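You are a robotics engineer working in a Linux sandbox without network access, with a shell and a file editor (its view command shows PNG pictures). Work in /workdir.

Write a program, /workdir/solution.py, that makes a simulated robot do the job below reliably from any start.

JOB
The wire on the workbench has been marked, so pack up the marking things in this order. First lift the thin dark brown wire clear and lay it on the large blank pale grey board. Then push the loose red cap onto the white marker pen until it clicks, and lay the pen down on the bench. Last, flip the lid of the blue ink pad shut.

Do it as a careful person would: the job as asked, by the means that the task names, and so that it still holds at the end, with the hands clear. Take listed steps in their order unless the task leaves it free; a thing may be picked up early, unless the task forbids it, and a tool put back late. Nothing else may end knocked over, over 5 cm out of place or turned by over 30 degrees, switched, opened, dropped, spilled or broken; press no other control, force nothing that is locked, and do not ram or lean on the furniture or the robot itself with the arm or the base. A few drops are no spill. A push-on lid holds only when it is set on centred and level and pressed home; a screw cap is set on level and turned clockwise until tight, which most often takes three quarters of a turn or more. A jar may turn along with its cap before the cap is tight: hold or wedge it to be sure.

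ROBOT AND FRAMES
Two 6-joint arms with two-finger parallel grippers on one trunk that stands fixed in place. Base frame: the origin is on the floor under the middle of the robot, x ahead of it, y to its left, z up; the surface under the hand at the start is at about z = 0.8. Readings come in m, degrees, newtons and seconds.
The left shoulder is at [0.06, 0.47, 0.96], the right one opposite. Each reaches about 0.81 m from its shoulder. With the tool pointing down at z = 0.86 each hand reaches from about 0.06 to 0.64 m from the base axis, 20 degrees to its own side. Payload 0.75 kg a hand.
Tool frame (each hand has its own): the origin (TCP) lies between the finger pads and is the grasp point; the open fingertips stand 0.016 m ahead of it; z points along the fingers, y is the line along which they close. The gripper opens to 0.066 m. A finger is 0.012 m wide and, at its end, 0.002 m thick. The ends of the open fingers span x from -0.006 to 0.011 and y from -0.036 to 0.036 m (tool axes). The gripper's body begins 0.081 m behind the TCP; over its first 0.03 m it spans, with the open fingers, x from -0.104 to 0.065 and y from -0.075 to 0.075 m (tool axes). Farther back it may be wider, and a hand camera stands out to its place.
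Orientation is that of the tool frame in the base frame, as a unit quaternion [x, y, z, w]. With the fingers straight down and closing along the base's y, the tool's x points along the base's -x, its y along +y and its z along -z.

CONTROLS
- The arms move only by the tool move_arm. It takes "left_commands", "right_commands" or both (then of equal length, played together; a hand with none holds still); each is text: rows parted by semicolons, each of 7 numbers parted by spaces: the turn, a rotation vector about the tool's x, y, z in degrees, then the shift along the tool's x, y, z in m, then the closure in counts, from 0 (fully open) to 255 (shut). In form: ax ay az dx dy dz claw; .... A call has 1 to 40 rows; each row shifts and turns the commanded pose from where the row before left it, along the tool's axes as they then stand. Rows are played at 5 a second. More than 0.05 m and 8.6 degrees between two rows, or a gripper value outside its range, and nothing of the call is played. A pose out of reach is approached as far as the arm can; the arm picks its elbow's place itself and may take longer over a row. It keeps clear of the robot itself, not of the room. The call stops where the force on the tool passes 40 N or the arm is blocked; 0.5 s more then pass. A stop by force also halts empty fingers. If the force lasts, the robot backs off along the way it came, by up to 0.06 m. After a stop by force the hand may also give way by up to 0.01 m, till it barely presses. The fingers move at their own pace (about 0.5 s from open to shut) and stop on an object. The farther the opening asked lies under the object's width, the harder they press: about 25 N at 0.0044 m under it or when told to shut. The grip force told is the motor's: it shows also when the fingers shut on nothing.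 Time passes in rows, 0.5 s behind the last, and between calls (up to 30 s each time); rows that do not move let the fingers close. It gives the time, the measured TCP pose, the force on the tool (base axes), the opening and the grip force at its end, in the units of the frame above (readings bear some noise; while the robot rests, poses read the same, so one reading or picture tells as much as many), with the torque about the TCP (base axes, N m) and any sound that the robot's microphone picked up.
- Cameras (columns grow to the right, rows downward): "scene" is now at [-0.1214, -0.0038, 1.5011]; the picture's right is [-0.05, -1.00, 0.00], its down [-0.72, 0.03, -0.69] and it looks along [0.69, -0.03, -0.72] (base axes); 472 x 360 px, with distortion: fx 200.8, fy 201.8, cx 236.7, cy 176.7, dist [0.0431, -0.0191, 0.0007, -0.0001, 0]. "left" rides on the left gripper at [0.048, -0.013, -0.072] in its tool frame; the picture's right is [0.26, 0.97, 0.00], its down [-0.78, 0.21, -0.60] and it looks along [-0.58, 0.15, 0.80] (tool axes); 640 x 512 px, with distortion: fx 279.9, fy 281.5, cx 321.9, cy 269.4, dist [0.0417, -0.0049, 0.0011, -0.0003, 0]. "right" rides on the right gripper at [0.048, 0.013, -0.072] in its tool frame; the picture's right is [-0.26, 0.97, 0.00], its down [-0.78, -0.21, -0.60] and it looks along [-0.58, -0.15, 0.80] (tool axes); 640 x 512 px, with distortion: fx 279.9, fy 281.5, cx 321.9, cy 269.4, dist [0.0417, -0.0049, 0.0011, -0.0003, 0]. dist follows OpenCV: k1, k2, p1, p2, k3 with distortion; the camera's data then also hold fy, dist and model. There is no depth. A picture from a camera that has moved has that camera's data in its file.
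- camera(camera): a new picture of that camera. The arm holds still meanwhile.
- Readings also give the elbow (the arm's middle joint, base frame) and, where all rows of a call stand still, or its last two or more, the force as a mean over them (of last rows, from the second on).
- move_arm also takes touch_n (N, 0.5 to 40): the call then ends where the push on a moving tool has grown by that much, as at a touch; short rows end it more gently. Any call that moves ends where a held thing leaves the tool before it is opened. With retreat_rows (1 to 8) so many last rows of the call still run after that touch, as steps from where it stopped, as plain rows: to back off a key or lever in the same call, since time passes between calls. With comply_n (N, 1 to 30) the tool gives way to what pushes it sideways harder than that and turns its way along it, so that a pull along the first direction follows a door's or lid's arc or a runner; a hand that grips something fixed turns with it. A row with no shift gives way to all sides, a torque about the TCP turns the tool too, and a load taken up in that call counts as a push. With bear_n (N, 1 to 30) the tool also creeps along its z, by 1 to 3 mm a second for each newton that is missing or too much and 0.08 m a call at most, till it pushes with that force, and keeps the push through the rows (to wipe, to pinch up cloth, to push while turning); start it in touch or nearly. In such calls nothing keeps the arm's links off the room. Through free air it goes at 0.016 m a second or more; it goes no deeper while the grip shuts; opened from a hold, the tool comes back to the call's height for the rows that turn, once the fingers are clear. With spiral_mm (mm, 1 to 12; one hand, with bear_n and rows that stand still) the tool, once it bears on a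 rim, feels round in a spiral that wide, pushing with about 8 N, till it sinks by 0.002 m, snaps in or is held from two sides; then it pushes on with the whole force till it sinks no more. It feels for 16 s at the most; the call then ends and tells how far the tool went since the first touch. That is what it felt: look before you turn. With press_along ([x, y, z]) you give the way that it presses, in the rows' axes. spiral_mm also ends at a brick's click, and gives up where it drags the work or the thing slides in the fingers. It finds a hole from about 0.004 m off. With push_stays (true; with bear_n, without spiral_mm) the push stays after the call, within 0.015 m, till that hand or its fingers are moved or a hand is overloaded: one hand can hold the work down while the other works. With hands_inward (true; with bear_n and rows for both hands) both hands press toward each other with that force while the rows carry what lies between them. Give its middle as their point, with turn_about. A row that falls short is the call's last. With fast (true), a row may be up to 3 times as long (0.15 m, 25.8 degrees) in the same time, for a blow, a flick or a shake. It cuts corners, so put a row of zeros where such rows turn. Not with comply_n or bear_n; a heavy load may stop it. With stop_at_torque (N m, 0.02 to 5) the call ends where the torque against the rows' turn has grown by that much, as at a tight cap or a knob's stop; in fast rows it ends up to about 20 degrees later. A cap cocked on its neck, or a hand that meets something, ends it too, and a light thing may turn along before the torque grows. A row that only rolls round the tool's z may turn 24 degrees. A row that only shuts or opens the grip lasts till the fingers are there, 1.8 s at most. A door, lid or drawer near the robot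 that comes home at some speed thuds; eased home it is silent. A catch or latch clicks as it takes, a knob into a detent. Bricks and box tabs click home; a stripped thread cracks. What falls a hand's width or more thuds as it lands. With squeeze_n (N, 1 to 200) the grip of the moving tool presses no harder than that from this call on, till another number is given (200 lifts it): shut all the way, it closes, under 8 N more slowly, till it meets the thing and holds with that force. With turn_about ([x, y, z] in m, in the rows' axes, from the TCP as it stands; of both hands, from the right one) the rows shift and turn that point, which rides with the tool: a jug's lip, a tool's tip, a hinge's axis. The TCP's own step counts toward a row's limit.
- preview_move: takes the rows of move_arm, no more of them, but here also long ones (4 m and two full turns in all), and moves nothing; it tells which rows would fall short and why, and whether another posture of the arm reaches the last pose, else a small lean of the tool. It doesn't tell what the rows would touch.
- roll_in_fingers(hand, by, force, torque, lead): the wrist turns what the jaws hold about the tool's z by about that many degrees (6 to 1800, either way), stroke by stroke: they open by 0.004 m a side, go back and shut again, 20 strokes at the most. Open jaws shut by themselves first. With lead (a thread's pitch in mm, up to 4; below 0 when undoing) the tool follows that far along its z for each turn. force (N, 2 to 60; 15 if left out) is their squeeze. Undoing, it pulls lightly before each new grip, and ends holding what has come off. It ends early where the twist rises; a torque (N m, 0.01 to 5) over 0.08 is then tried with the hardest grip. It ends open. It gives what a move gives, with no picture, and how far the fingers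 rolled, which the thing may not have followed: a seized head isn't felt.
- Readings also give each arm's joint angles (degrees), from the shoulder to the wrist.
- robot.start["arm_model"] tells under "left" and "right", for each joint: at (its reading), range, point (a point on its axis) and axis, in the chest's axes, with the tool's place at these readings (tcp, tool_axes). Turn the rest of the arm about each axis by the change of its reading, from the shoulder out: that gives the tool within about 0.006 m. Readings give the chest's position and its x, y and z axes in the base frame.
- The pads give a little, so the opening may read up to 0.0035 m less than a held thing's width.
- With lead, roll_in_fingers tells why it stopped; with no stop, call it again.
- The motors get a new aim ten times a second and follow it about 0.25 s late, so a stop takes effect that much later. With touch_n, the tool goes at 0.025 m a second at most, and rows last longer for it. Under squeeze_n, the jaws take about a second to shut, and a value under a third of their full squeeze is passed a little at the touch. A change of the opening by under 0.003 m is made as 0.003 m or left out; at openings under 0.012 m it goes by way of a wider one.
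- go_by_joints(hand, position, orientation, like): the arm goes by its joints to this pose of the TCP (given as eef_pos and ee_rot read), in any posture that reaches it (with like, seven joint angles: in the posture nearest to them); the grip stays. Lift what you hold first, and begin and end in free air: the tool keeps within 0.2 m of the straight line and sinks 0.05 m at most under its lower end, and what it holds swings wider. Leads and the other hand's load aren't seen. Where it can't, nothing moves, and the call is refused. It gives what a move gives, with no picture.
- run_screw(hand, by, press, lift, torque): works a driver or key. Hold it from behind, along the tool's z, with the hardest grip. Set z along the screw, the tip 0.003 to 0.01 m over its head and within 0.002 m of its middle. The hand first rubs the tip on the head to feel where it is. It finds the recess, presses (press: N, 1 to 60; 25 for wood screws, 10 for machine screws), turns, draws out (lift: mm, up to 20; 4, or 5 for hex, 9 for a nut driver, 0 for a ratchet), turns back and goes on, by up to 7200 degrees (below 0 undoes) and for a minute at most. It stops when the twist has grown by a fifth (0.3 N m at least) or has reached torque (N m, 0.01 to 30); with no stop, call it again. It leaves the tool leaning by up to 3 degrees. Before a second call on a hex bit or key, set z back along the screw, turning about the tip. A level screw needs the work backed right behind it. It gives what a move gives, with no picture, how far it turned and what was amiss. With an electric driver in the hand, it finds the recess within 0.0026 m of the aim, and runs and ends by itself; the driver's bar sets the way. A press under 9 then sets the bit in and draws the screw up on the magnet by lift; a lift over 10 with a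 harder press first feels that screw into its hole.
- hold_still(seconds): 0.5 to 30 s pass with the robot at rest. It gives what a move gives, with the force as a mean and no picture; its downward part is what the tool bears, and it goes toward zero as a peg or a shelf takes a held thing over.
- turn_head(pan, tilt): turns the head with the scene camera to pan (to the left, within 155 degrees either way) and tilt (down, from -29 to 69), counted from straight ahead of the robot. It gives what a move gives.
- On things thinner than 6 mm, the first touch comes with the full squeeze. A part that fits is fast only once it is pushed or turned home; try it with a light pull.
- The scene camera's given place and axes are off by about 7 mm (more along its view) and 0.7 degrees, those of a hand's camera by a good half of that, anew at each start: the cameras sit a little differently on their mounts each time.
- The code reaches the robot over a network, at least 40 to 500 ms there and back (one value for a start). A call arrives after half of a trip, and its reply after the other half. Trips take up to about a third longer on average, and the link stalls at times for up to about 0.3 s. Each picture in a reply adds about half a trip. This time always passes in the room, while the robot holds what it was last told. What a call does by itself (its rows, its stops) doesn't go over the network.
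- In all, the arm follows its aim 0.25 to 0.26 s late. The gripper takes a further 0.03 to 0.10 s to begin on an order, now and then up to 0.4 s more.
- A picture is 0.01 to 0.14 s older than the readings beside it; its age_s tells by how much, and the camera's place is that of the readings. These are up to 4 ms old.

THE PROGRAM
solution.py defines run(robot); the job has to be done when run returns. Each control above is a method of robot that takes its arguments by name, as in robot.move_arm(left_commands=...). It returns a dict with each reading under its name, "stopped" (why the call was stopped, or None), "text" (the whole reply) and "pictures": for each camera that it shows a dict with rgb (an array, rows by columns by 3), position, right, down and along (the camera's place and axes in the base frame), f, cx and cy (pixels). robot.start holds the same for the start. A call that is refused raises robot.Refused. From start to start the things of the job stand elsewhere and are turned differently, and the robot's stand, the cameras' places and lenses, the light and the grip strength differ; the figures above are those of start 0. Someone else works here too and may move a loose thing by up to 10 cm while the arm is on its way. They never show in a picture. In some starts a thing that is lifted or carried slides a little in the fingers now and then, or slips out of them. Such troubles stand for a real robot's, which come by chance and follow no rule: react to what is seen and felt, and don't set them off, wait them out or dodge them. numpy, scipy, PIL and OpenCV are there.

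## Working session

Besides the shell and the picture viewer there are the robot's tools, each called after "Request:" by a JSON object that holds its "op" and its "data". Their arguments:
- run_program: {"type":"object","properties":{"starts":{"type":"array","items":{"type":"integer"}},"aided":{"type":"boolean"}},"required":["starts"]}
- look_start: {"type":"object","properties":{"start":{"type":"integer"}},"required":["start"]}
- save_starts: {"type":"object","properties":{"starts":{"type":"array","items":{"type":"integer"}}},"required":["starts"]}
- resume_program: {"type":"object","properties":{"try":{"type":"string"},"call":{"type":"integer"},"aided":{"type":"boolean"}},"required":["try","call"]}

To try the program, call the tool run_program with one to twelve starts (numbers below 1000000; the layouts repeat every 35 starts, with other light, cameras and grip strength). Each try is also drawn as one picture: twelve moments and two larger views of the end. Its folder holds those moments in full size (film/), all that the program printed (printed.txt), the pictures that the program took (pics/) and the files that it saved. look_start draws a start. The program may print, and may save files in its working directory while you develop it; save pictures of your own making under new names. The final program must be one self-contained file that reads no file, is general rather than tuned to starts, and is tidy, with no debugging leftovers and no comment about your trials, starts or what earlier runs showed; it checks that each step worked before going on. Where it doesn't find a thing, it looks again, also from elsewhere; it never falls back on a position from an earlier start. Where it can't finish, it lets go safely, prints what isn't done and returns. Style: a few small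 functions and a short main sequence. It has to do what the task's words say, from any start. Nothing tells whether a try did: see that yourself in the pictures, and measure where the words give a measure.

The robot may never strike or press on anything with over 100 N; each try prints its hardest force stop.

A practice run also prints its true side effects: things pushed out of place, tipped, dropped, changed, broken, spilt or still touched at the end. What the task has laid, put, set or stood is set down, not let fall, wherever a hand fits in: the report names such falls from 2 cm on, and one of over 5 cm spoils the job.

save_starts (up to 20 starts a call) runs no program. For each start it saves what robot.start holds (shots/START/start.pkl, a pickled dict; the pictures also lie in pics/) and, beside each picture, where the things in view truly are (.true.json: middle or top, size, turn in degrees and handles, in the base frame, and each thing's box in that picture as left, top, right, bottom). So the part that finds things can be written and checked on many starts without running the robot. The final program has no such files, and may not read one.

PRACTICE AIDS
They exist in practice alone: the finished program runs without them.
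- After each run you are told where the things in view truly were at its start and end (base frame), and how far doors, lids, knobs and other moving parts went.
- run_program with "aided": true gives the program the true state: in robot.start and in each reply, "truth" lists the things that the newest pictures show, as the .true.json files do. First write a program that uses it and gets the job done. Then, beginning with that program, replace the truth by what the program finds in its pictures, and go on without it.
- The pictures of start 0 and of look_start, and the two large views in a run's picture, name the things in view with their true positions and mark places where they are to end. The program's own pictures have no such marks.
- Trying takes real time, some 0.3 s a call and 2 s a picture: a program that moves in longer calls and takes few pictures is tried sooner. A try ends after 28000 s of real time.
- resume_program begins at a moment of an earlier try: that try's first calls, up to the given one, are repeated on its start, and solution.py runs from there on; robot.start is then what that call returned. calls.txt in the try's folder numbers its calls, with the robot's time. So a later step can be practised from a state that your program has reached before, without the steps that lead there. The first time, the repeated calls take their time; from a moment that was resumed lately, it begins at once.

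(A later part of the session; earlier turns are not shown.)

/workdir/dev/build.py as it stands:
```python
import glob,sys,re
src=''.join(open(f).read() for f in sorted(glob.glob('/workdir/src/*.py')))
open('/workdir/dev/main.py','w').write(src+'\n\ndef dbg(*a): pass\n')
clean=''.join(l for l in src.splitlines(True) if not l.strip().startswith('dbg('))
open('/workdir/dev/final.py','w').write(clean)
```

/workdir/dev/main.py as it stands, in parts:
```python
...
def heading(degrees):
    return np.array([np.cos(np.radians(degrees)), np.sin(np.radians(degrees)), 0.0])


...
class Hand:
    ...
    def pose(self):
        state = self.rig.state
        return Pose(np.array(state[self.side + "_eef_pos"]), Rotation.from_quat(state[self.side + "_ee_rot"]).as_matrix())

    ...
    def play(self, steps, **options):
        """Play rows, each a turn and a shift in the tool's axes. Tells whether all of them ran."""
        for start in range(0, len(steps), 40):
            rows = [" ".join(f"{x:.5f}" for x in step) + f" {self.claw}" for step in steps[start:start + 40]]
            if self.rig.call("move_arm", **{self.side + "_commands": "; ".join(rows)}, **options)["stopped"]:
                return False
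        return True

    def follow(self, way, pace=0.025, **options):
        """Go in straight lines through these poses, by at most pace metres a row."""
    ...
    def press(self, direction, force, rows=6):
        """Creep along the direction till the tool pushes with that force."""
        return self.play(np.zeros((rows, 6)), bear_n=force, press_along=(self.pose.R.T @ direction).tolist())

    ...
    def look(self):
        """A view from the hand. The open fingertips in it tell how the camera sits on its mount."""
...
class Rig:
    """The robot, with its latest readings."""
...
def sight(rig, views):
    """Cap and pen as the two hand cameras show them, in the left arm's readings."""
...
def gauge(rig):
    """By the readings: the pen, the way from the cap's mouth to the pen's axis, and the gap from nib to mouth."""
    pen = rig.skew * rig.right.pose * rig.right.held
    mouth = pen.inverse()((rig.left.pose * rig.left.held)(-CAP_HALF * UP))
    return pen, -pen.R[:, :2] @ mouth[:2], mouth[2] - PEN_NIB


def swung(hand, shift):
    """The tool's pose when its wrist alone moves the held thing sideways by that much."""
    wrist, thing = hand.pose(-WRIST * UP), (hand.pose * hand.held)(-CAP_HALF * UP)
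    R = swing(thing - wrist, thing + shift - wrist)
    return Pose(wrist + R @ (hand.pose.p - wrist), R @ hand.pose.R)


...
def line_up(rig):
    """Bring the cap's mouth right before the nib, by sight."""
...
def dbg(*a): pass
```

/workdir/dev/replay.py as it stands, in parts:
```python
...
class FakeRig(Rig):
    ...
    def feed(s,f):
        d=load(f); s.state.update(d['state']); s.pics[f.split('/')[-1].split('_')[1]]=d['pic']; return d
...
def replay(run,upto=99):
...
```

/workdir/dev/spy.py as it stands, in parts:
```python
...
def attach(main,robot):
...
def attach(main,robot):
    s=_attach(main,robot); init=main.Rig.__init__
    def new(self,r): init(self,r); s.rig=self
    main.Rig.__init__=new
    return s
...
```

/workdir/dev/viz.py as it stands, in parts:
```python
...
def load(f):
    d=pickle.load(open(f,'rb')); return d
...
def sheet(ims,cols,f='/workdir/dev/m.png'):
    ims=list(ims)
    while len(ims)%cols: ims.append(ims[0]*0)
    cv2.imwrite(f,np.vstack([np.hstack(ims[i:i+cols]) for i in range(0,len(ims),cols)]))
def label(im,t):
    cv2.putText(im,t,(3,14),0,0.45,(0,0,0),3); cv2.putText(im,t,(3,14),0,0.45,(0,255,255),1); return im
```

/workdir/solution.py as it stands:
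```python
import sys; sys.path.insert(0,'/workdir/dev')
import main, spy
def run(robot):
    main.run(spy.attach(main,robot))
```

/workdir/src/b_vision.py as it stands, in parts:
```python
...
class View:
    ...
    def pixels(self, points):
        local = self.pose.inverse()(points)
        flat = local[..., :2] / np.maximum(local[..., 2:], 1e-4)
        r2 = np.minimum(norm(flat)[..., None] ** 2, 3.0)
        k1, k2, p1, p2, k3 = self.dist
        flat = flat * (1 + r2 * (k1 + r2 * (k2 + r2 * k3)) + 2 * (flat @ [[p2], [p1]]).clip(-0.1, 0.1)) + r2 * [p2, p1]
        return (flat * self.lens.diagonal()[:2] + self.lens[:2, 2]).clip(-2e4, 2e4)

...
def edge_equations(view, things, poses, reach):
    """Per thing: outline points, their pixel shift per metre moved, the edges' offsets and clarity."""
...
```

```bash
cd /workdir; cat dev/spy.py dev/replay.py dev/summ.py; ls runs/016_start51 runs/016_start51/pics | head -80; sed -n 95,135p runs/016_start51/calls.txt | cut -c1-220
```

```text
import pickle,sys,time,traceback,numpy as np
np.set_printoptions(precision=4,suppress=True,linewidth=220)
def log(*a):
    with open('log.txt','a') as f: print(*a,file=f)
class Spy:
    def __init__(s,robot):
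        s.robot=robot; s.start=robot.start; s.Refused=robot.Refused; s.state=dict(robot.start); s.n=0; s.k=0; s.truth={}
        for t in robot.start.get('truth',[]): s.truth[t['name']]=t
    def __getattr__(s,name):
        def f(**kw):
            fr=[x.name for x in traceback.extract_stack()[:-1] if x.filename.endswith(('main.py','solution.py')) and x.name not in('call','play','run','picture','follow')]
            try: r=getattr(s.robot,name)(**kw)
            except s.Refused as e: log('   REFUSED',name,'/'.join(fr),str(e)[:200]); raise
            s.state.update(r); s.k+=1
            for t in r.get('truth') or []: s.truth[t['name']]=t
            if name=='camera':
                s.n+=1; tag=['run']+[x for x in fr if x not in('look','<lambda>','<listcomp>','<genexpr>')]; tag=tag[-1]
                pickle.dump({'rig':rigstate(s),'call':s.k,'pic':r['pictures'][kw['camera']],'state':{k:v for k,v in s.state.items() if k not in('pictures','text','arm_model')},'truth':r.get('truth')},open(f"{s.n:03d}_{kw['camera']}_{tag}.pkl",'wb'))
                log('#%d PIC %d %s'%(s.k,s.n,kw['camera']),'/'.join(fr))
            else:
                out=''
                for sd in ('left','right'):
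                    if kw.get('hand')==sd or sd+'_commands' in kw or name=='hold_still':
                        out+=' %s %s F%s o%.4f g%.0f'%(sd[0].upper(),np.array(s.state[sd+'_eef_pos']),np.array(s.state[sd+'_ft_force']).round(0),s.state[sd+'_opening'],s.state[sd+'_grip_force'])
                log('#%d t%.1f %s'%(s.k,s.state['t'],'/'.join(fr[-3:])),out,'STOP '+str(r['stopped']) if r['stopped'] else '')
            for l in r['text'].split('\n'):
                if l.strip() and not l.startswith(('t:','left_','right_','chest','head','left joints','right joints','taken')): log('      >>',l[:200])
            return r
        return f
def attach(main,robot):
    s=Spy(robot)
    def dbg(*a):
        out=[]
        for x in a:
            if isinstance(x,main.Pose): out.append('[p%s z%s]'%(x.p,x.z.round(3)))
            elif isinstance(x,str) and x.startswith('@'): out.append(str({k:v for k,v in s.truth.get(x[1:],{}).items() if k in('centre','yaw','tilt','now')}))
            elif isinstance(x,(float,np.floating)): out.append('%.4f'%x)
            else: out.append(x)
        log('    *',*out)
    main.dbg=dbg
    return s
    
_attach=attach
def attach(main,robot):
    s=_attach(main,robot); init=main.Rig.__init__
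    def new(self,r): init(self,r); s.rig=self
    main.Rig.__init__=new
    return s
def rigstate(s):
    r=s.__dict__.get('rig')
    return r and {'skew':tuple(r.skew),'place':r.pen_place and tuple(r.pen_place),**{h.side:dict(mount=tuple(h.mount),held=tuple(h.held),load=h.load,claw=h.claw) for h in (r.left,r.right)}}
from viz import *; import glob,sys,time
class FakeRig(Rig):
    def __init__(s):
        class Rb: start={}
        Rig.__init__(s,Rb); s.pics={}
    def feed(s,f):
        d=load(f); s.state.update(d['state']); s.pics[f.split('/')[-1].split('_')[1]]=d['pic']; return d
    def picture(s,c): return s.pics[c]
def replay(run,upto=99):
    rig=FakeRig(); L,R=rig.left,rig.right; fs=sorted(glob.glob(f'/workdir/runs/{run}/*.pkl')); k=0
    for f in fs:
        n=f.split('/')[-1]; hand=L if '_left_' in n else R
        if 'calibrate' in n: rig.feed(f); hand.look()
        if 'bring_together' in n:
            rig.feed(f)
            if hand is L: L.held=Pose(np.array([0,0,.004]),swing(UP,[-.22,0,-.97])); feel(L,CAP,L.look())
            else: R.held=Pose(np.array([.003,0,.007]),swing(UP,[-1,0,0])); feel(R,PEN,R.look())
        if 'line_up' in n:
            rig.feed(f)
            if hand is R:
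                views=[L.look(),R.look()]; out=sight(rig,views); k+=1
                yield n,rig,views,out
                if k>=upto: return
if __name__=='__main__':
    ims=[]; want=eval(sys.argv[2])
    for k,(n,rig,views,(cap,pen,sh)) in enumerate(replay(sys.argv[1],max(want)+1)):
        if k in want:
            print(n,sh.round(2).tolist(),(1000*rig.left.pose.R.T@gauge(rig)[1]).round(1),round(1000*gauge(rig)[2],1),views[1].bench)
            ims+=[draw(views[0],[CAP,PEN],[cap,pen],size=520)]
            v=views[1]; c=v.pixels(pen(.055*UP)); kk=520/150; A=np.array([[kk,0,260-kk*c[0]],[0,kk,260-kk*c[1]]])
            im=cv2.warpAffine(v.rgb[...,::-1].clip(0,255).astype(np.uint8),A,(520,520),flags=cv2.INTER_CUBIC)
            for rows in edge_equations(v,[CAP,PEN],[cap,pen],2):
                for r in rows:
                    u=A@np.r_[v.pixels(r[:3]),1]; cv2.circle(im,(int(round(u[0])),int(round(u[1]))),2,(0,200,0) if abs(r[6])<1 and r[7]>.15 else (255,0,255),-1)
            ims.append(im)
    sheet(ims,int(sys.argv[3]) if len(sys.argv)>3 else 2)
import sys,re,glob
for r in sorted(sum([glob.glob('/workdir/runs/'+a+'*') for a in sys.argv[1:]],[]),key=lambda r:(r.split('_')[0],int(r.split('start')[1].split('_')[0]))):
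    L=open(r+'/log.txt').read().splitlines(); n=lambda k: sum(k in l for l in L)
    last=lambda k,i: next((l.split()[i] for l in L[::-1] if k in l),'-')
    print(r.split('/')[-1],'homes w%d c%d p%d l%d'%tuple(n('* home_in '+k) for k in ('wire','cap','pen','ink')),'margin',[l.split()[2] for l in L if '* laid 0' in l or '* laid -' in l],
      'sights',n('* line_up'),'slide',n('* slide_on'),'push',[l.split()[2]+'/'+l.split()[3] for l in L if '* push' in l],'layp',n('* laid pen'),'strokes',n('shut_lid/grip')//2)
    for i,l in enumerate(L):
        if 'STOP' in l or 'REFUSED' in l or ('>>' in l and 'snap' not in l and not ('thud' in l and 'shut_lid' in L[i-1])):
            print('     ',(re.sub(r'\s+',' ',L[i-1])[:60]+' ' if '>>' in l else '')+re.sub(r'\s+',' ',l)[:190])
runs/016_start51:
001_right_calibrate.pkl
002_left_calibrate.pkl
003_scene_overview.pkl
004_scene_overview.pkl
005_left_home_in.pkl
006_left_home_in.pkl
007_scene_overview.pkl
008_scene_overview.pkl
009_left_home_in.pkl
010_left_home_in.pkl
011_scene_move_wire.pkl
012_scene_overview.pkl
013_scene_overview.pkl
014_scene_overview.pkl
015_left_home_in.pkl
016_left_home_in.pkl
017_left_bring_together.pkl
018_scene_overview.pkl
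019_right_home_in.pkl
020_right_home_in.pkl
021_right_bring_together.pkl
022_left_line_up.pkl
023_right_line_up.pkl
024_left_line_up.pkl
025_right_line_up.pkl
026_left_line_up.pkl
027_right_line_up.pkl
028_left_line_up.pkl
029_right_line_up.pkl
030_left_line_up.pkl
031_right_line_up.pkl
032_left_line_up.pkl
033_right_line_up.pkl
034_left_line_up.pkl
035_right_line_up.pkl
036_left_line_up.pkl
037_right_line_up.pkl
038_left_line_up.pkl
039_right_line_up.pkl
040_left_line_up.pkl
041_right_line_up.pkl
042_left_line_up.pkl
043_right_line_up.pkl
044_left_line_up.pkl
045_right_line_up.pkl
046_left_line_up.pkl
047_right_line_up.pkl
048_left_line_up.pkl
049_right_line_up.pkl
050_left_line_up.pkl
051_right_line_up.pkl
052_left_bring_together.pkl
053_right_bring_together.pkl
054_left_line_up.pkl
055_right_line_up.pkl
056_left_line_up.pkl
057_right_line_up.pkl
058_left_line_up.pkl
059_right_line_up.pkl
060_left_line_up.pkl
061_right_line_up.pkl
062_left_line_up.pkl
063_right_line_up.pkl
064_left_line_up.pkl
065_right_line_up.pkl
066_left_line_up.pkl
067_right_line_up.pkl
068_left_line_up.pkl
069_right_line_up.pkl
070_left_line_up.pkl
071_right_line_up.pkl
072_left_line_up.pkl
073_right_line_up.pkl
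074_left_line_up.pkl
075_right_line_up.pkl
076_left_line_up.pkl
077_right_line_up.pkl
calls.txt
film
95 146.3 s go_by_joints
96 147.3 s move_arm
97 148.6 s move_arm
98 148.9 s camera
99 149.4 s camera
100 152.2 s move_arm
101 152.6 s camera
102 153.0 s camera
103 155.6 s move_arm
104 155.9 s camera
105 156.4 s camera
106 157.8 s move_arm
107 158.8 s move_arm
108 159.9 s move_arm
109 160.2 s camera
110 160.7 s camera
111 162.1 s move_arm
112 163.1 s move_arm
113 164.2 s move_arm
114 165.2 s move_arm
115 166.3 s move_arm
116 167.3 s move_arm
117 168.3 s move_arm
118 169.4 s move_arm
119 169.7 s camera
120 170.1 s camera
121 171.5 s move_arm
122 172.6 s move_arm
123 173.8 s move_arm
124 174.8 s move_arm
125 175.8 s move_arm
126 176.9 s move_arm
127 178.0 s move_arm
128 179.0 s move_arm
129 180.2 s move_arm
130 181.4 s move_arm
131 182.7 s move_arm
132 183.9 s move_arm
133 186.1 s move_arm
134 186.4 s camera
135 186.9 s camera
```

```bash
cd /workdir; python3 dev/build.py; cp dev/final.py solution.py; python3 -c "import solution"; wc solution.py
```

```text
 1175  6203 50071 solution.py
```

Request:
{"op": "run_program", "data": {"starts": [72,74]}}

```text
start 72: the program ran to its end; ended at 214 s after 147 calls; force stops 0; side effects: none; picture: runs/017_start72/film.png
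truly, at the start (base frame, m): brown wire middle [0.575, 0.018, 0.804]; blank backing board middle [0.527, 0.292, 0.801], turned 42.0 degrees; marker pen middle [0.349, -0.13, 0.809], turned -90.0 degrees; ink pad lid middle [0.513, -0.09, 0.84], turned to 110.1 degrees (shut 0.0, open 179.0); marker cap middle [0.38, 0.0, 0.82], turned -90.0 degrees; ink pad middle [0.564, -0.108, 0.807], turned 70.0 degrees; staple gun middle [0.476, -0.416, 0.811], turned -73.0 degrees; staple gun lever middle [0.432, -0.418, 0.811], turned to -0.0 degrees (shut 0.0, open 26.0); magazine catch middle [0.506, -0.479, 0.811], turned to -0.0 degrees (shut 0.0, open 28.0)
truly, at the end (base frame, m): brown wire middle [0.536, 0.289, 0.806]; blank backing board middle [0.522, 0.298, 0.801], turned 42.0 degrees; marker pen middle [0.376, -0.13, 0.809], turned -90.0 degrees; ink pad lid middle [0.562, -0.108, 0.814], turned to -0.0 degrees (shut 0.0, open 179.0); staple gun lever middle [0.432, -0.418, 0.811], turned to -0.0 degrees (shut 0.0, open 26.0); packing tape roll middle [0.461, -0.588, 0.799], turned -90.0 degrees; staple gun middle [0.476, -0.416, 0.811], turned -73.0 degrees; magazine catch middle [0.506, -0.479, 0.811], turned to -0.0 degrees (shut 0.0, open 28.0); board offcut middle [0.469, -0.543, 0.776], turned -90.0 degrees; staple magazine middle [0.512, -0.436, 0.811], slid to 0.0003 (shut 0.0, open 0.09); board offcut middle [0.543, -0.433, 0.801], turned -90.0 degrees; foam board strip middle [0.472, -0.76, 0.782], turned -37.0 degrees; foam board strip middle [0.513, -0.723, 0.777], turned -37.0 degrees; foam board strip middle [0.507, -0.739, 0.782], turned -37.0 degrees; mug middle [0.154, -0.774, 0.745], turned 175.0 degrees; staple box middle [0.613, -0.568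, 0.789], turned 179.0 degrees
truly, parts that move: ink pad lid turns from 0 (shut) to 179 (open) degrees: 110.1 at the start, -0 to 110.1 on the way, -0 at the end; staple gun lever turns from 0 (shut) to 26 (open) degrees: -0 at the start, -0 to -0 on the way, -0 at the end; magazine catch turns from 0 (shut) to 28 (open) degrees: -0 at the start, -0 to -0 on the way, -0 at the end; staple magazine slides from 0 (shut) to 90 (open) mm: 0.3 at the start, 0.3 to 0.3 on the way, 0.3 at the end

start 74: the program ran to its end; ended at 204 s after 143 calls; force stops 0; side effects: none; picture: runs/017_start74/film.png
truly, at the start (base frame, m): brown wire middle [0.524, -0.032, 0.803]; blank backing board middle [0.583, 0.23, 0.801], turned 176.0 degrees; marker pen middle [0.299, -0.18, 0.809], turned -90.0 degrees; ink pad lid middle [0.547, -0.354, 0.84], turned to 110.1 degrees (shut 0.0, open 179.0); marker cap middle [0.33, -0.05, 0.82], turned -90.0 degrees; staple gun lever middle [0.382, -0.468, 0.811], turned to -0.0 degrees (shut 0.0, open 26.0); staple gun middle [0.426, -0.466, 0.811], turned -73.0 degrees; staple magazine middle [0.462, -0.486, 0.811], slid to 0.0003 (shut 0.0, open 0.09); magazine catch middle [0.456, -0.529, 0.811], turned to -0.0 degrees (shut 0.0, open 28.0); board offcut middle [0.493, -0.483, 0.801], turned -90.0 degrees; ink pad middle [0.58, -0.398, 0.807], turned 37.0 degrees; board offcut middle [0.419, -0.593, 0.776], turned -90.0 degrees; packing tape roll middle [0.411, -0.638, 0.799], turned -90.0 degrees; moulding chip middle [0.458, -0.625, 0.777], turned -90.0 degrees; staple box middle [0.563, -0.618, 0.789], turned 179.0 degrees
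truly, at the end (base frame, m): brown wire middle [0.565, 0.223, 0.806]; blank backing board middle [0.582, 0.23, 0.801], turned 176.0 degrees; marker pen middle [0.319, -0.178, 0.809], turned -90.0 degrees; ink pad lid middle [0.579, -0.399, 0.814], turned to -0.0 degrees (shut 0.0, open 179.0); staple gun lever middle [0.382, -0.468, 0.811], turned to -0.0 degrees (shut 0.0, open 26.0); staple gun middle [0.426, -0.466, 0.811], turned -73.0 degrees; magazine catch middle [0.456, -0.529, 0.811], turned to -0.0 degrees (shut 0.0, open 28.0); staple magazine middle [0.462, -0.486, 0.811], slid to 0.0003 (shut 0.0, open 0.09); packing tape roll middle [0.411, -0.638, 0.799], turned -90.0 degrees; board offcut middle [0.419, -0.593, 0.776], turned -90.0 degrees; board offcut middle [0.493, -0.483, 0.801], turned -90.0 degrees; ink pad middle [0.579, -0.399, 0.807], turned 37.0 degrees; staple box middle [0.563, -0.618, 0.789], turned 179.0 degrees; marker cap middle [0.265, -0.178, 0.809], turned 90.0 degrees; foam board strip middle [0.463, -0.773, 0.777], turned -37.0 degrees; foam board strip middle [0.457, -0.789, 0.782], turned -37.0 degrees
truly, parts that move: ink pad lid turns from 0 (shut) to 179 (open) degrees: 110.1 at the start, -0 to 110.1 on the way, -0 at the end; staple gun lever turns from 0 (shut) to 26 (open) degrees: -0 at the start, -0 to -0 on the way, -0 at the end; staple magazine slides from 0 (shut) to 90 (open) mm: 0.3 at the start, 0.3 to 0.3 on the way, 0.3 at the end; magazine catch turns from 0 (shut) to 28 (open) degrees: -0 at the start, -0 to -0 on the way, -0 at the end
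```

View /workdir/runs/017_start72/film.png

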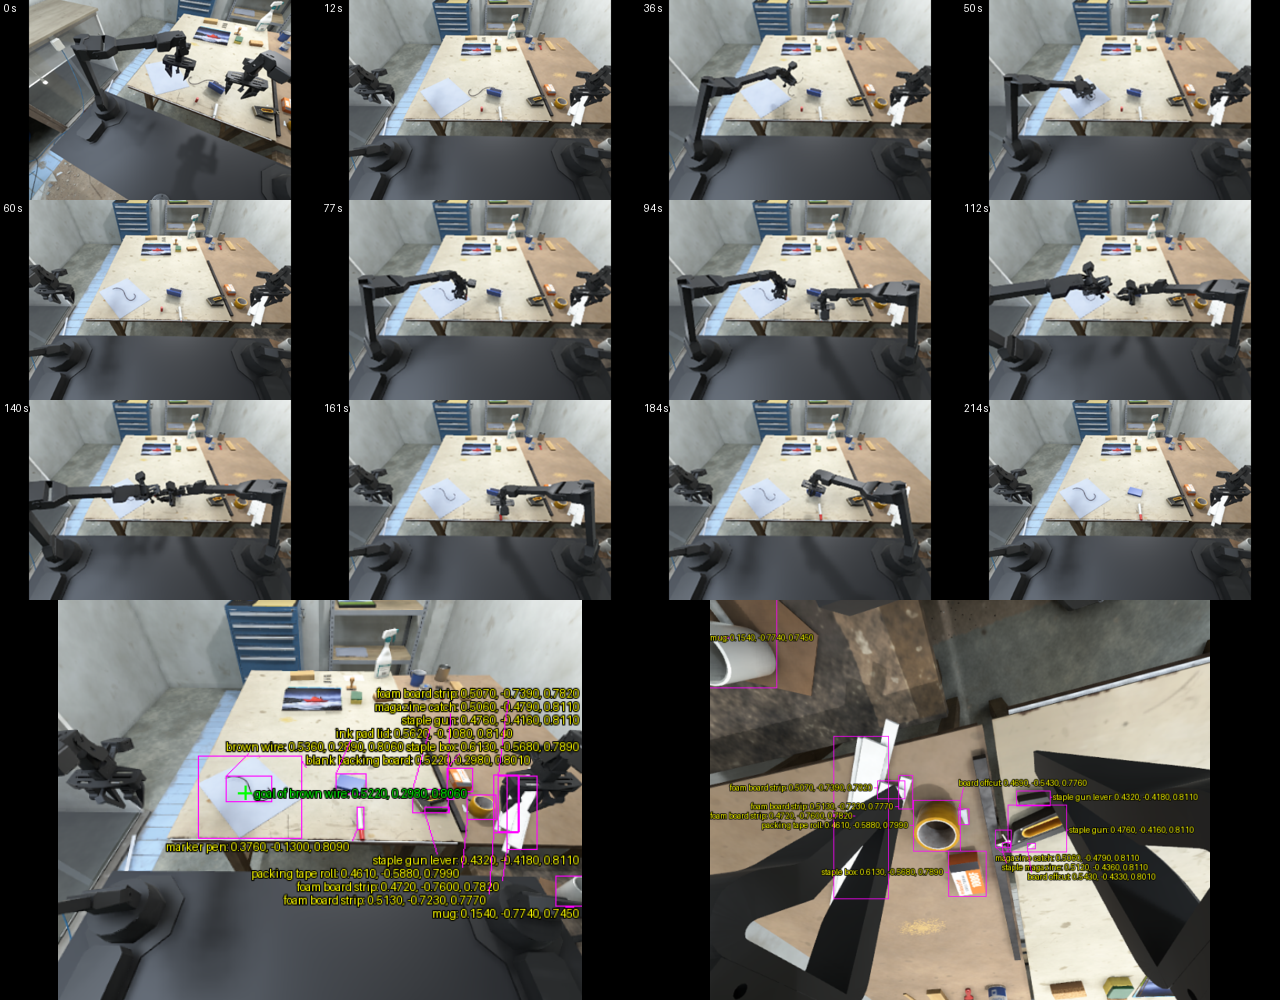

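```bash
cd /workdir; cat runs/017_start72/printed.txt runs/017_start74/printed.txt; cp dev/final.py dev/fallback_017.py; grep -n "\* \(expect\|line_up\|steer\|slide_on\|push\)" runs/016_start51/log.txt | sed -n 1,45p | cut -c1-100
```

```text
141:    * expect [ 2.9  5.8 -0.7] 53.9000
148:    * line_up [-3.8 12.5  1.5] 53.8000 tilt 4.5471
150:    * expect [-2.3 -2.2  0.4] 19.4000
157:    * line_up [-5.9 -2.2  1.1] 17.4000 tilt 1.2695
159:    * expect [ 1.3  0.2 -0.3] 22.4000
166:    * line_up [ 1.  -0.7 -0.2] 23.2000 tilt 0.9287
167:    * steer [ 1.  -0.7 -0.2] 23.2000
169:    * steer [-0.2 -0.2  0. ] 16.5000
171:    * steer [ 0.5 -0.9 -0.1] 9.0000
173:    * steer [ 0.4 -0.1 -0.1] 7.4000
174:    * expect [ 0.4 -0.1 -0.1] 7.4000
181:    * line_up [-1.5  1.4  0.3] 7.2000 tilt 0.2428
182:    * steer [-1.5  1.4  0.3] 7.2000
184:    * steer [-1.4  2.3  0.3] 7.5000
186:    * steer [ 1.   1.5 -0.2] 8.5000
188:    * steer [ 1.3  1.6 -0.3] 8.7000
190:    * steer [ 0.6  0.5 -0.1] 7.9000
192:    * steer [ 0.8  0.9 -0.2] 8.4000
194:    * steer [ 0.9  0.8 -0.2] 8.2000
196:    * steer [-1.  -1.2  0.2] 8.2000
198:    * expect [-0.5  0.3  0.1] 8.3000
205:    * line_up [ 0.5  0.3 -0.1] 7.2000 tilt 0.6558
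206:    * steer [ 0.5  0.3 -0.1] 7.2000
208:    * steer [-0.5 -1.9  0. ] -0.0000
210:    * steer [ 1.1  0.5 -0.2] -2.8000
212:    * steer [ 0.6  0.6 -0.1] -4.3000
214:    * steer [ 0.1  0.8 -0. ] -5.1000
216:    * steer [0.1 0.9 0. ] -5.1000
218:    * steer [ 0.2  0.7 -0. ] -4.8000
220:    * steer [ 0.2 -1.1 -0.1] -4.9000
222:    * slide_on [-0. -1. -0.] -4.8000
224:    * slide_on [-1.3 -0.4  0.2] -8.1000
226:    * slide_on [-1.  -0.2  0.2] -9.1000
228:    * slide_on [-0.5 -0.2  0.1] -8.8000
231:    * expect [-0.9 -2.8  0. ] 13.1000
238:    * line_up [-1.4 -2.9  0.1] 13.0000 tilt 2.2694
239:    * steer [-1.4 -2.9  0.1] 13.0000
241:    * steer [-1.3 -2.8  0.1] 13.2000
243:    * steer [ 1.8  1.3 -0.4] 13.6000
245:    * steer [ 2.8  3.5 -0.5] 13.9000
247:    * steer [0.1 2.3 0. ] 8.6000
249:    * steer [0.  2.3 0.1] 8.2000
251:    * steer [ 0.6  1.  -0.1] 8.0000
253:    * steer [ 0.5 -0.5 -0.1] 7.6000
255:    * expect [ 0.7 -0.7 -0.2] 7.5000
```

```bash
cd /workdir; cat dev/viz.py; cat > dev/mkstate.py <<'E'
from replay import *
import pickle
run,n,out=sys.argv[1],int(sys.argv[2]),sys.argv[3]
for name,rig,views,o in replay(run,n): pass
print(name)
pickle.dump({'skew':tuple(rig.skew),'place':None,**{h.side:dict(mount=tuple(h.mount),held=tuple(h.held),load={'left':'cap','right':'pen'}[h.side],claw=255) for h in (rig.left,rig.right)}},open(out,'wb'))
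E
cd dev; python3 mkstate.py 016_start51 5 /workdir/dev/st51.pkl
cat > /workdir/dev/exp.py <<'E'
import sys,pickle; sys.path.insert(0,'/workdir/dev')
import main, spy, numpy as np
def setup(robot,f):
    s=spy.attach(main,robot); rig=main.Rig(s); d=pickle.load(open(f,'rb')); d=d.get('rig',d); P=main.Pose
    rig.skew=P(*d['skew']); rig.pen_place=d['place'] and P(*d['place'])
    for h in rig.left,rig.right:
        e=d[h.side]; h.mount=P(*e['mount']); h.held=P(*e['held']); h.load=e['load']; h.claw=e['claw']; h.sureness=1
    return rig
def show(rig,tag):
    pen,aside,gap=main.gauge(rig); main.dbg(tag,(1000*rig.left.pose.R.T@aside).round(1),round(1000*gap,1),rig.state['left_ft_force'],rig.state['right_ft_force'],rig.heard)
E
cat > /workdir/solution.py <<'E'
import sys; sys.path.insert(0,'/workdir/dev')
from exp import *
from main import *
import main,spy
def run(robot):
    rig=setup(robot,'/workdir/dev/st51.pkl'); L=rig.left
    show(rig,'start')
    L.look(); rig.right.look()
    L.play(np.zeros((5,6)),bear_n=12,spiral_mm=5,press_along=(L.pose.R.T@-gauge(rig)[0].z).tolist())
    spy.log(rig.state['text'])
    show(rig,'after')
    L.look(); rig.right.look()
E
```

```text
import pickle,cv2,numpy as np
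import main as M
from main import *
np.set_printoptions(precision=4,suppress=True,linewidth=200)
def load(f):
    d=pickle.load(open(f,'rb')); return d
def hand(d,side):
    s=d['state']; return Pose(np.array(s[side+'_eef_pos']),Rotation.from_quat(s[side+'_ee_rot']).as_matrix())
def draw(view,things,poses,size=400,pad=15,full=False):
    uv=np.vstack([view.pixels(p(part)) for t,p in zip(things,poses) for part,_ in t]); H,W=view.rgb.shape[:2]
    lo=np.maximum(uv.min(0)-pad,0); hi=np.minimum(uv.max(0)+pad,[W,H])
    if full or (hi<=lo).any(): lo=np.zeros(2); hi=np.array([W,H])
    c=(lo+hi)/2; k=size/(hi-lo).max()
    A=np.array([[k,0,size/2-k*c[0]],[0,k,size/2-k*c[1]]])
    im=cv2.warpAffine(view.rgb[...,::-1].clip(0,255).astype(np.uint8),A,(size,size),flags=cv2.INTER_CUBIC)
    for rows in edge_equations(view,things,poses,2):
        for r in rows:
            u=A@np.r_[view.pixels(r[:3]),1]; ok=abs(r[6])<1 and r[7]>.15
            cv2.circle(im,(int(round(u[0])),int(round(u[1]))),1,(0,200,0) if ok else (255,0,255),-1)
    return im
def sheet(ims,cols,f='/workdir/dev/m.png'):
    ims=list(ims)
    while len(ims)%cols: ims.append(ims[0]*0)
    cv2.imwrite(f,np.vstack([np.hstack(ims[i:i+cols]) for i in range(0,len(ims),cols)]))
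def label(im,t):
    cv2.putText(im,t,(3,14),0,0.45,(0,0,0),3); cv2.putText(im,t,(3,14),0,0.45,(0,255,255),1); return im
031_right_line_up.pkl
```

Request:
{"op": "resume_program", "data": {"try": "016_start51", "call": 132}}

```text
start 51: the program ran to its end; ended at 191 s after 5 calls; force stops 0; side effects: marker was pushed out of place; marker is still touched; marker/cap is still touched; picture: runs/018_start51/film.png
truly, at the start (base frame, m): brown wire middle [0.524, -0.032, 0.803]; blank backing board middle [0.418, 0.343, 0.801], turned -1.0 degrees; marker pen middle [0.299, -0.18, 0.809], turned -90.0 degrees; ink pad lid middle [0.359, -0.336, 0.84], turned to 110.1 degrees (shut 0.0, open 179.0); marker cap middle [0.33, -0.05, 0.82], turned -90.0 degrees; ink pad middle [0.402, -0.302, 0.807], turned 128.0 degrees; staple gun middle [0.426, -0.466, 0.811], turned -73.0 degrees; staple gun lever middle [0.382, -0.468, 0.811], turned to -0.0 degrees (shut 0.0, open 26.0); magazine catch middle [0.456, -0.529, 0.811], turned to -0.0 degrees (shut 0.0, open 28.0); board offcut middle [0.419, -0.593, 0.776], turned -90.0 degrees; packing tape roll middle [0.411, -0.638, 0.799], turned -90.0 degrees; moulding chip middle [0.458, -0.625, 0.777], turned -90.0 degrees
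truly, at the end (base frame, m): brown wire middle [0.398, 0.356, 0.806]; blank backing board middle [0.418, 0.343, 0.801], turned -1.0 degrees; marker pen middle [0.451, 0.009, 0.908], turned 101.0 degrees; ink pad lid middle [0.359, -0.336, 0.84], turned to 110.1 degrees (shut 0.0, open 179.0); marker cap middle [0.43, 0.039, 0.972], turned 17.0 degrees; ink pad middle [0.402, -0.302, 0.807], turned 128.0 degrees
truly, parts that move: ink pad lid turns from 0 (shut) to 179 (open) degrees: 110.1 at the start, 110.1 to 110.1 on the way, 110.1 at the end; staple gun lever turns from 0 (shut) to 26 (open) degrees: -0 at the start, -0 to -0 on the way, -0 at the end; magazine catch turns from 0 (shut) to 28 (open) degrees: -0 at the start, -0 to -0 on the way, -0 at the end
```

```bash
cd /workdir; cat runs/018_start51/log.txt | cut -c1-330; ls runs/018_start51 runs/018_start51/pics; cat dev/mont.py
```

```text
    * start [-0.7 -0.9  0.1] -8.9000 [-10.4, 14.4, 5.5] [1.3, -4.8, -1.2] 
#1 PIC 1 left look
#2 PIC 2 right look
#3 t189.8   L [0.44   0.0506 0.9715] F[ 1. -1.  0.] o0.0163 g33 STOP stopped in row 5 (left hand): it sank and bears again, or is held from two sides; the commanded pose is now the measured one
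      >> the left tool went since the first touch: [0.0059, -0.0077, -0.008]
      >> stopped in row 5 (left hand): it sank and bears again, or is held from two sides; the commanded pose is now the measured one
t: 189.8
left_eef_pos: [0.44, 0.0506, 0.9715]
left_ee_rot: [0.005, 0.943, -0.248, 0.22]
left_ft_force: [0.8, -0.8, 0.3]
left_mean force: [-10.05, 15.55, 10.73]
left_torque: [-0.22, -0.08, 0.02]
left_opening: 0.0163
left_grip_force: 32.8
left_joint angles: [47.5, 19.6, 0.0, 89.0, 1.5, 32.8, 45.8]
left_elbow: [0.1658, 0.3549, 1.2228]
right_eef_pos: [0.4421, 0.0091, 0.9096]
right_ee_rot: [0.654, -0.553, -0.294, -0.423]
right_ft_force: [-3.0, -3.1, -0.7]
right_mean force: [3.53, -7.15, -4.5]
right_torque: [0.12, 0.06, 0.0]
right_opening: 0.0168
right_grip_force: 33.4
right_joint angles: [39.7, 35.9, 0.0, 87.5, 85.7, 38.6, -124.5]
right_elbow: [0.2321, -0.3269, 1.168]
left joints allow a turn about the tool's z of: [220.0, -130.0]
the left tool went since the first touch: [0.0059, -0.0077, -0.008]
chest position: [-0.0, 0.0, 0.96]
chest axes: [[1.0, 0.0, 0.0], [0.0, 1.0, 0.0], [0.0, 0.0, 1.0]]
head pan, tilt: [0.1, 48.0]
stopped in row 5 (left hand): it sank and bears again, or is held from two sides; the commanded pose is now the measured one
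    * after [ 2.5  0.3 -0.6] -9.0000 [0.8, -0.8, 0.3] [-3.0, -3.1, -0.7] 
#4 PIC 3 left look
#5 PIC 4 right look
runs/018_start51:
001_left_run.pkl
002_right_run.pkl
003_left_run.pkl
004_right_run.pkl
calls.txt
film
film.png
log.txt
pics
printed.txt
solution.py

runs/018_start51/pics:
161_left.json
161_left.png
162_right.json
162_right.png
165_left.json
165_left.png
166_right.json
166_right.png
import sys,pickle,glob,numpy as np,cv2
# mont.py cols scale files...
cols=int(sys.argv[1]); sc=float(sys.argv[2]); fs=sys.argv[3:]
ims=[]
for f in fs:
    im=pickle.load(open(f,'rb'))['pic']['rgb'][...,::-1].copy() if f.endswith('pkl') else cv2.imread(f)
    c=np.zeros((512,640,3),np.uint8); 
    if im.shape[0]>512 or im.shape[1]>640:
        k=min(512/im.shape[0],640/im.shape[1]); im=cv2.resize(im,None,fx=k,fy=k,interpolation=cv2.INTER_AREA)
    c[:im.shape[0],:im.shape[1]]=im
    c=cv2.resize(c,None,fx=sc,fy=sc,interpolation=cv2.INTER_AREA if sc<1 else cv2.INTER_CUBIC)
    cv2.putText(c,'/'.join(f.split('/')[-2:])[-36:-4],(3,14),0,0.45,(0,255,255),1); ims.append(c)
while len(ims)%cols: ims.append(ims[0]*0)
cv2.imwrite('/workdir/dev/m.png',np.vstack([np.hstack(ims[i:i+cols]) for i in range(0,len(ims),cols)]))
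```

```bash
cd /workdir/dev; cat > t_stuck.py <<'E'
from replay import *
import pickle
def mk(f):
    rig=FakeRig(); d=pickle.load(open(f,'rb')); d=d.get('rig',d); P=Pose
    rig.skew=P(*d['skew'])
    for h in rig.left,rig.right:
        e=d[h.side]; h.mount=P(*e['mount']); h.held=P(*e['held']); h.sureness=1
    return rig
def crop(v,c,w,size,things=None,poses=None):
    kk=size/w; A=np.array([[kk,0,size/2-kk*c[0]],[0,kk,size/2-kk*c[1]]])
    im=cv2.warpAffine(v.rgb[...,::-1].clip(0,255).astype(np.uint8),A,(size,size),flags=cv2.INTER_CUBIC)
    if things:
      for rows in edge_equations(v,things,poses,2):
        for r in rows:
            u=A@np.r_[v.pixels(r[:3]),1]; cv2.circle(im,(int(round(u[0])),int(round(u[1]))),1,(0,200,0) if abs(r[6])<1 and r[7]>.15 else (255,0,255),-1)
    return im
if __name__=='__main__':
    ims=[]
    for a,b in ('001_left_run','002_right_run'),('003_left_run','004_right_run'):
        rig=mk('st51.pkl'); rig.feed(f'../runs/018_start51/{a}.pkl'); rig.feed(f'../runs/018_start51/{b}.pkl')
        views=[rig.left.look(),rig.right.look()]; cap,pen,sh=sight(rig,views)
        print(sh.round(2).tolist(),(1000*rig.left.pose.R.T@gauge(rig)[1]).round(1),round(1000*gauge(rig)[2],1))
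        ims+=[crop(views[0],views[0].pixels(pen(.05*UP)),260,560,[CAP,PEN],[cap,pen]),crop(views[1],views[1].pixels(pen(.05*UP)),150,560,[CAP,PEN],[cap,pen])]
    sheet(ims,2)
E
python3 t_stuck.py
```

```text
[[0.57, 0.12], [0.14, 0.55]] [0.  1.3 0. ] -7.5
[[0.67, 0.01], [0.29, 0.49]] [  0.9 -10.7   0.2] -7.6
```

View /workdir/dev/m.png

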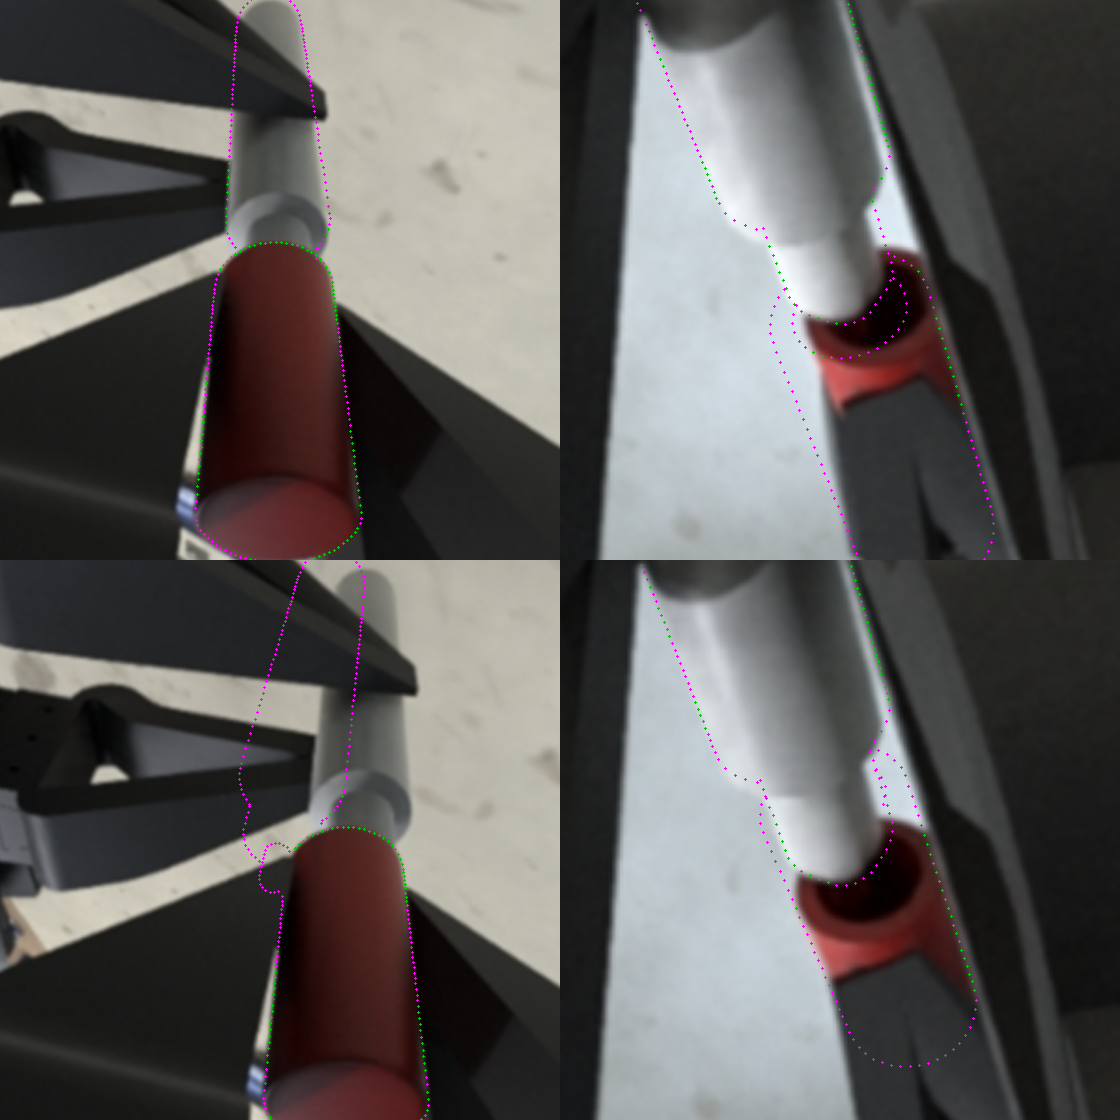

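```bash
cd /workdir/dev; python3 - <<'E'
import pickle,glob
n=0
for f in sorted(glob.glob('../runs/*/*line_up.pkl')):
    d=pickle.load(open(f,'rb'))
    if d.get('truth'):
        n+=1
        if n<4: print(f,[t for t in d['truth'] if 'marker' in t['name']])
print(n)
import collections
print(collections.Counter(f.split('/')[2] for f in glob.glob('../runs/*/*right_line_up.pkl')))
E
nproc; free -g | head -2
```

```text
../runs/009_start8/001_left_line_up.pkl [{'name': 'marker pen', 'centre': [0.421, -0.033, 0.882], 'size': [0.019, 0.019, 0.122], 'yaw': 103.0, 'tilt': 35, 'foot_top_z': [0.826, 0.939]}, {'name': 'marker cap', 'centre': [0.401, 0.006, 0.983], 'size': [0.018, 0.018, 0.04], 'yaw': 18.0, 'tilt': 31, 'foot_top_z': [0.96, 1.006]}]
../runs/009_start8/002_right_line_up.pkl [{'name': 'marker pen', 'centre': [0.421, -0.033, 0.882], 'size': [0.019, 0.019, 0.122], 'yaw': 103.0, 'tilt': 35, 'foot_top_z': [0.826, 0.938]}, {'name': 'marker cap', 'centre': [0.401, 0.006, 0.983], 'size': [0.018, 0.018, 0.04], 'yaw': 18.0, 'tilt': 31, 'foot_top_z': [0.961, 1.006]}]
../runs/009_start8/003_left_line_up.pkl [{'name': 'marker pen', 'centre': [0.421, -0.033, 0.881], 'size': [0.019, 0.019, 0.122], 'yaw': 103.0, 'tilt': 35, 'foot_top_z': [0.824, 0.937]}, {'name': 'marker cap', 'centre': [0.384, 0.013, 0.965], 'size': [0.018, 0.018, 0.04], 'yaw': 18.0, 'tilt': 36, 'foot_top_z': [0.942, 0.988]}]
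26
Counter({'016_start51': 27, '013_start3': 15, '016_start45': 9, '009_start8': 9, '016_start63': 5, '014_start1': 4, '016_start50': 4, '016_start60': 4, '016_start37': 3})
2
               total        used        free      shared  buff/cache   available
Mem:               3           0           3           0           0           3
```

```bash
cd /workdir/dev; cat > t_near.py <<'E'
from t_stuck import *
ims=[]
for run in '016_start37 016_start45 016_start50 016_start51 016_start60 016_start63 014_start1 013_start3'.split():
    for k,(n,rig,views,(cap,pen,sh)) in enumerate(replay(run,6)):
        if gauge(rig)[2]<0.012:
            print(run,n,sh.round(2).tolist(),(1000*rig.left.pose.R.T@gauge(rig)[1]).round(1),round(1000*gauge(rig)[2],1))
            ims+=[label(crop(views[0],views[0].pixels(pen(.05*UP)),240,320),run),crop(views[1],views[1].pixels(pen(.06*UP)),130,320)]
            break
sheet(ims,4)
E
time python3 t_near.py
```

```text
016_start37 025_right_line_up.pkl [[0.74, 0.51], [0.24, 0.5]] [-1.  -0.9  0.4] 7.1
016_start45 025_right_line_up.pkl [[0.81, 0.23], [0.33, 0.41]] [ 2.2  1.1 -0.8] 5.4
016_start50 026_right_line_up.pkl [[0.56, 0.45], [0.4, 0.62]] [-0.7 -0.2  0.2] 7.1
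016_start51 029_right_line_up.pkl [[0.62, 0.36], [0.29, 0.52]] [-1.5  1.4  0.3] 7.2
016_start60 023_right_line_up.pkl [[0.74, 0.41], [0.68, 0.72]] [-0.5  1.5  0.1] 7.6
014_start1 025_right_line_up.pkl [[0.88, 0.55], [0.34, 0.48]] [ 1.7 -0.4 -0.4] 6.5
013_start3 002_right_line_up.pkl [[0.43, 0.05], [0.0, 0.21]] [ 27.4  -9.8 104.9] -54.0
real	0m14.595s
user	0m14.626s
sys	0m0.160s
```

View /workdir/dev/m.png

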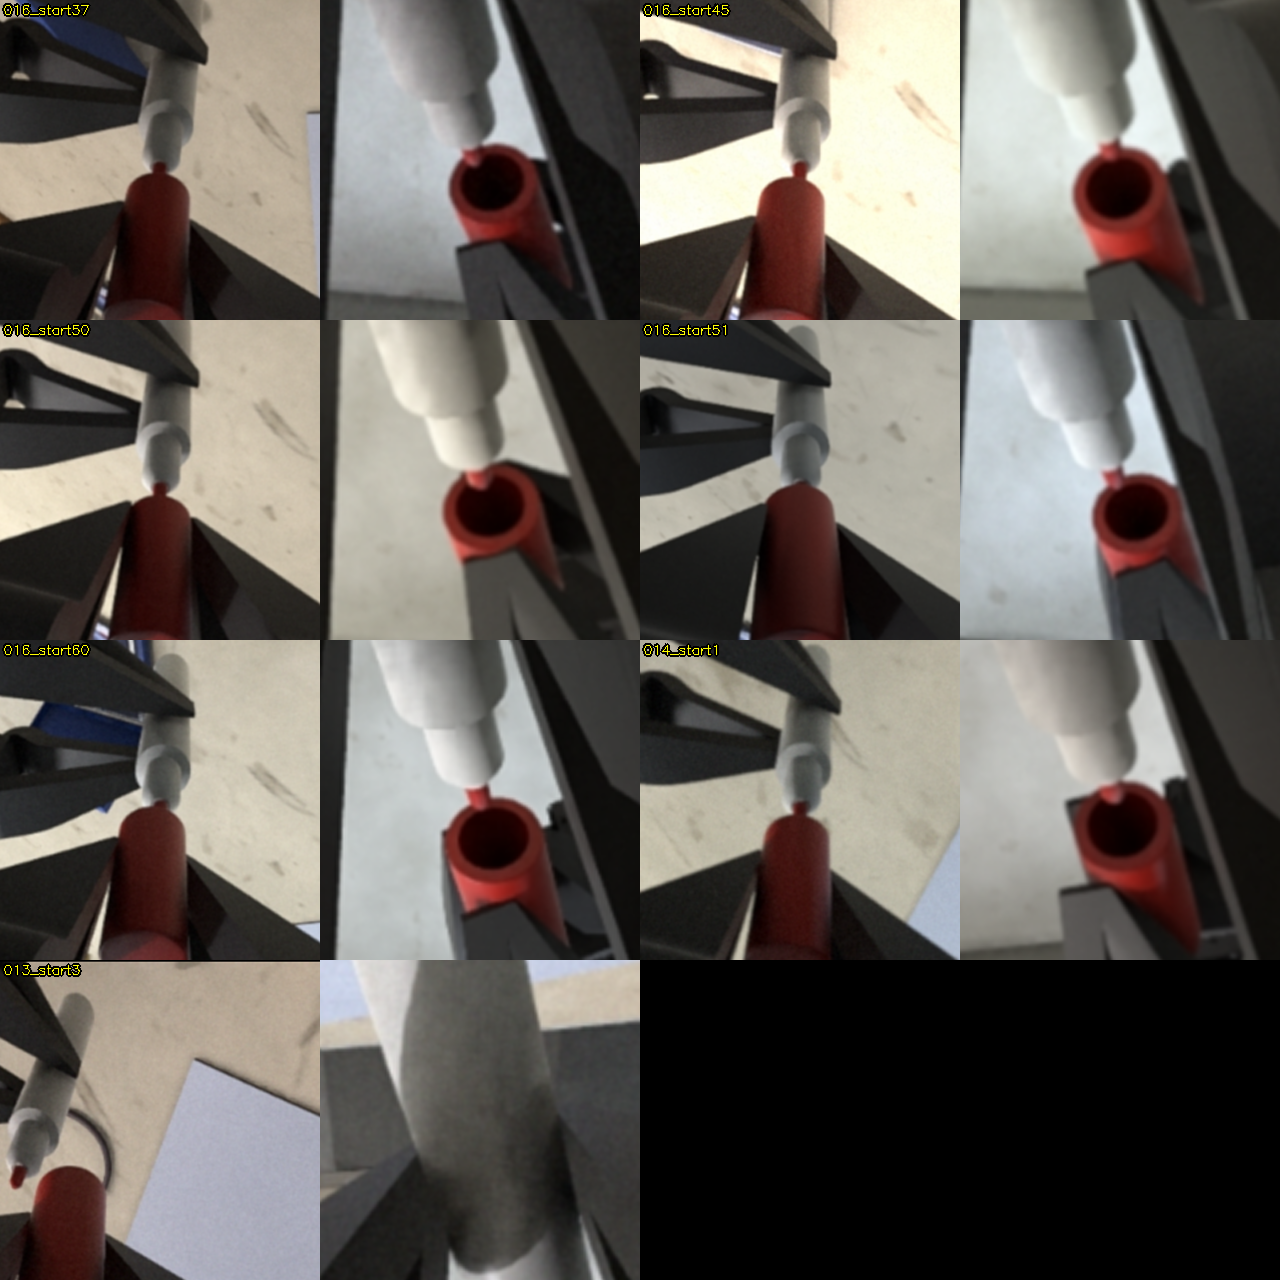

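```bash
cd /workdir; cat > solution.py <<'E'
import sys; sys.path.insert(0,'/workdir/dev')
from exp import *
from main import *
import main,spy
def run(robot):
    rig=setup(robot,'/workdir/dev/st51.pkl'); L=rig.left
    show(rig,'start')
    L.press(-gauge(rig)[0].z,1,3); show(rig,'pressed')
    for k,d in enumerate([0,90,45,135,0,90,45,135]):
        pen=gauge(rig)[0]; u=pen.R@heading(d)*(0.004 if k<4 else 0.006)
        L.follow([swung(L,s*u) for s in (1,-1,0)],pace=0.001,bear_n=1,press_along=(L.pose.R.T@-pen.z).tolist())
        show(rig,'wig%d'%d); rig.right.look()
        if gauge(rig)[2]<-0.013: break
E
```

```text
(no output)
```

Request:
{"op": "resume_program", "data": {"try": "016_start51", "call": 132}}

```text
start 51: the program ran to its end; ended at 227 s after 17 calls; force stops 0; side effects: marker was pushed out of place; marker is still touched; marker/cap is still touched; picture: runs/019_start51/film.png
truly, at the start (base frame, m): brown wire middle [0.524, -0.032, 0.803]; blank backing board middle [0.418, 0.343, 0.801], turned -1.0 degrees; marker pen middle [0.299, -0.18, 0.809], turned -90.0 degrees; ink pad lid middle [0.359, -0.336, 0.84], turned to 110.1 degrees (shut 0.0, open 179.0); marker cap middle [0.33, -0.05, 0.82], turned -90.0 degrees; ink pad middle [0.402, -0.302, 0.807], turned 128.0 degrees; staple gun middle [0.426, -0.466, 0.811], turned -73.0 degrees; staple gun lever middle [0.382, -0.468, 0.811], turned to -0.0 degrees (shut 0.0, open 26.0); magazine catch middle [0.456, -0.529, 0.811], turned to -0.0 degrees (shut 0.0, open 28.0); board offcut middle [0.419, -0.593, 0.776], turned -90.0 degrees; packing tape roll middle [0.411, -0.638, 0.799], turned -90.0 degrees; moulding chip middle [0.458, -0.625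, 0.777], turned -90.0 degrees
truly, at the end (base frame, m): brown wire middle [0.398, 0.356, 0.806]; blank backing board middle [0.418, 0.343, 0.801], turned -1.0 degrees; marker pen middle [0.442, 0.017, 0.913], turned 102.0 degrees; ink pad lid middle [0.359, -0.336, 0.84], turned to 110.1 degrees (shut 0.0, open 179.0); marker cap middle [0.421, 0.042, 0.978], turned 17.0 degrees; ink pad middle [0.402, -0.302, 0.807], turned 128.0 degrees
truly, parts that move: ink pad lid turns from 0 (shut) to 179 (open) degrees: 110.1 at the start, 110.1 to 110.1 on the way, 110.1 at the end; staple gun lever turns from 0 (shut) to 26 (open) degrees: -0 at the start, -0 to -0 on the way, -0 at the end; magazine catch turns from 0 (shut) to 28 (open) degrees: -0 at the start, -0 to -0 on the way, -0 at the end
```

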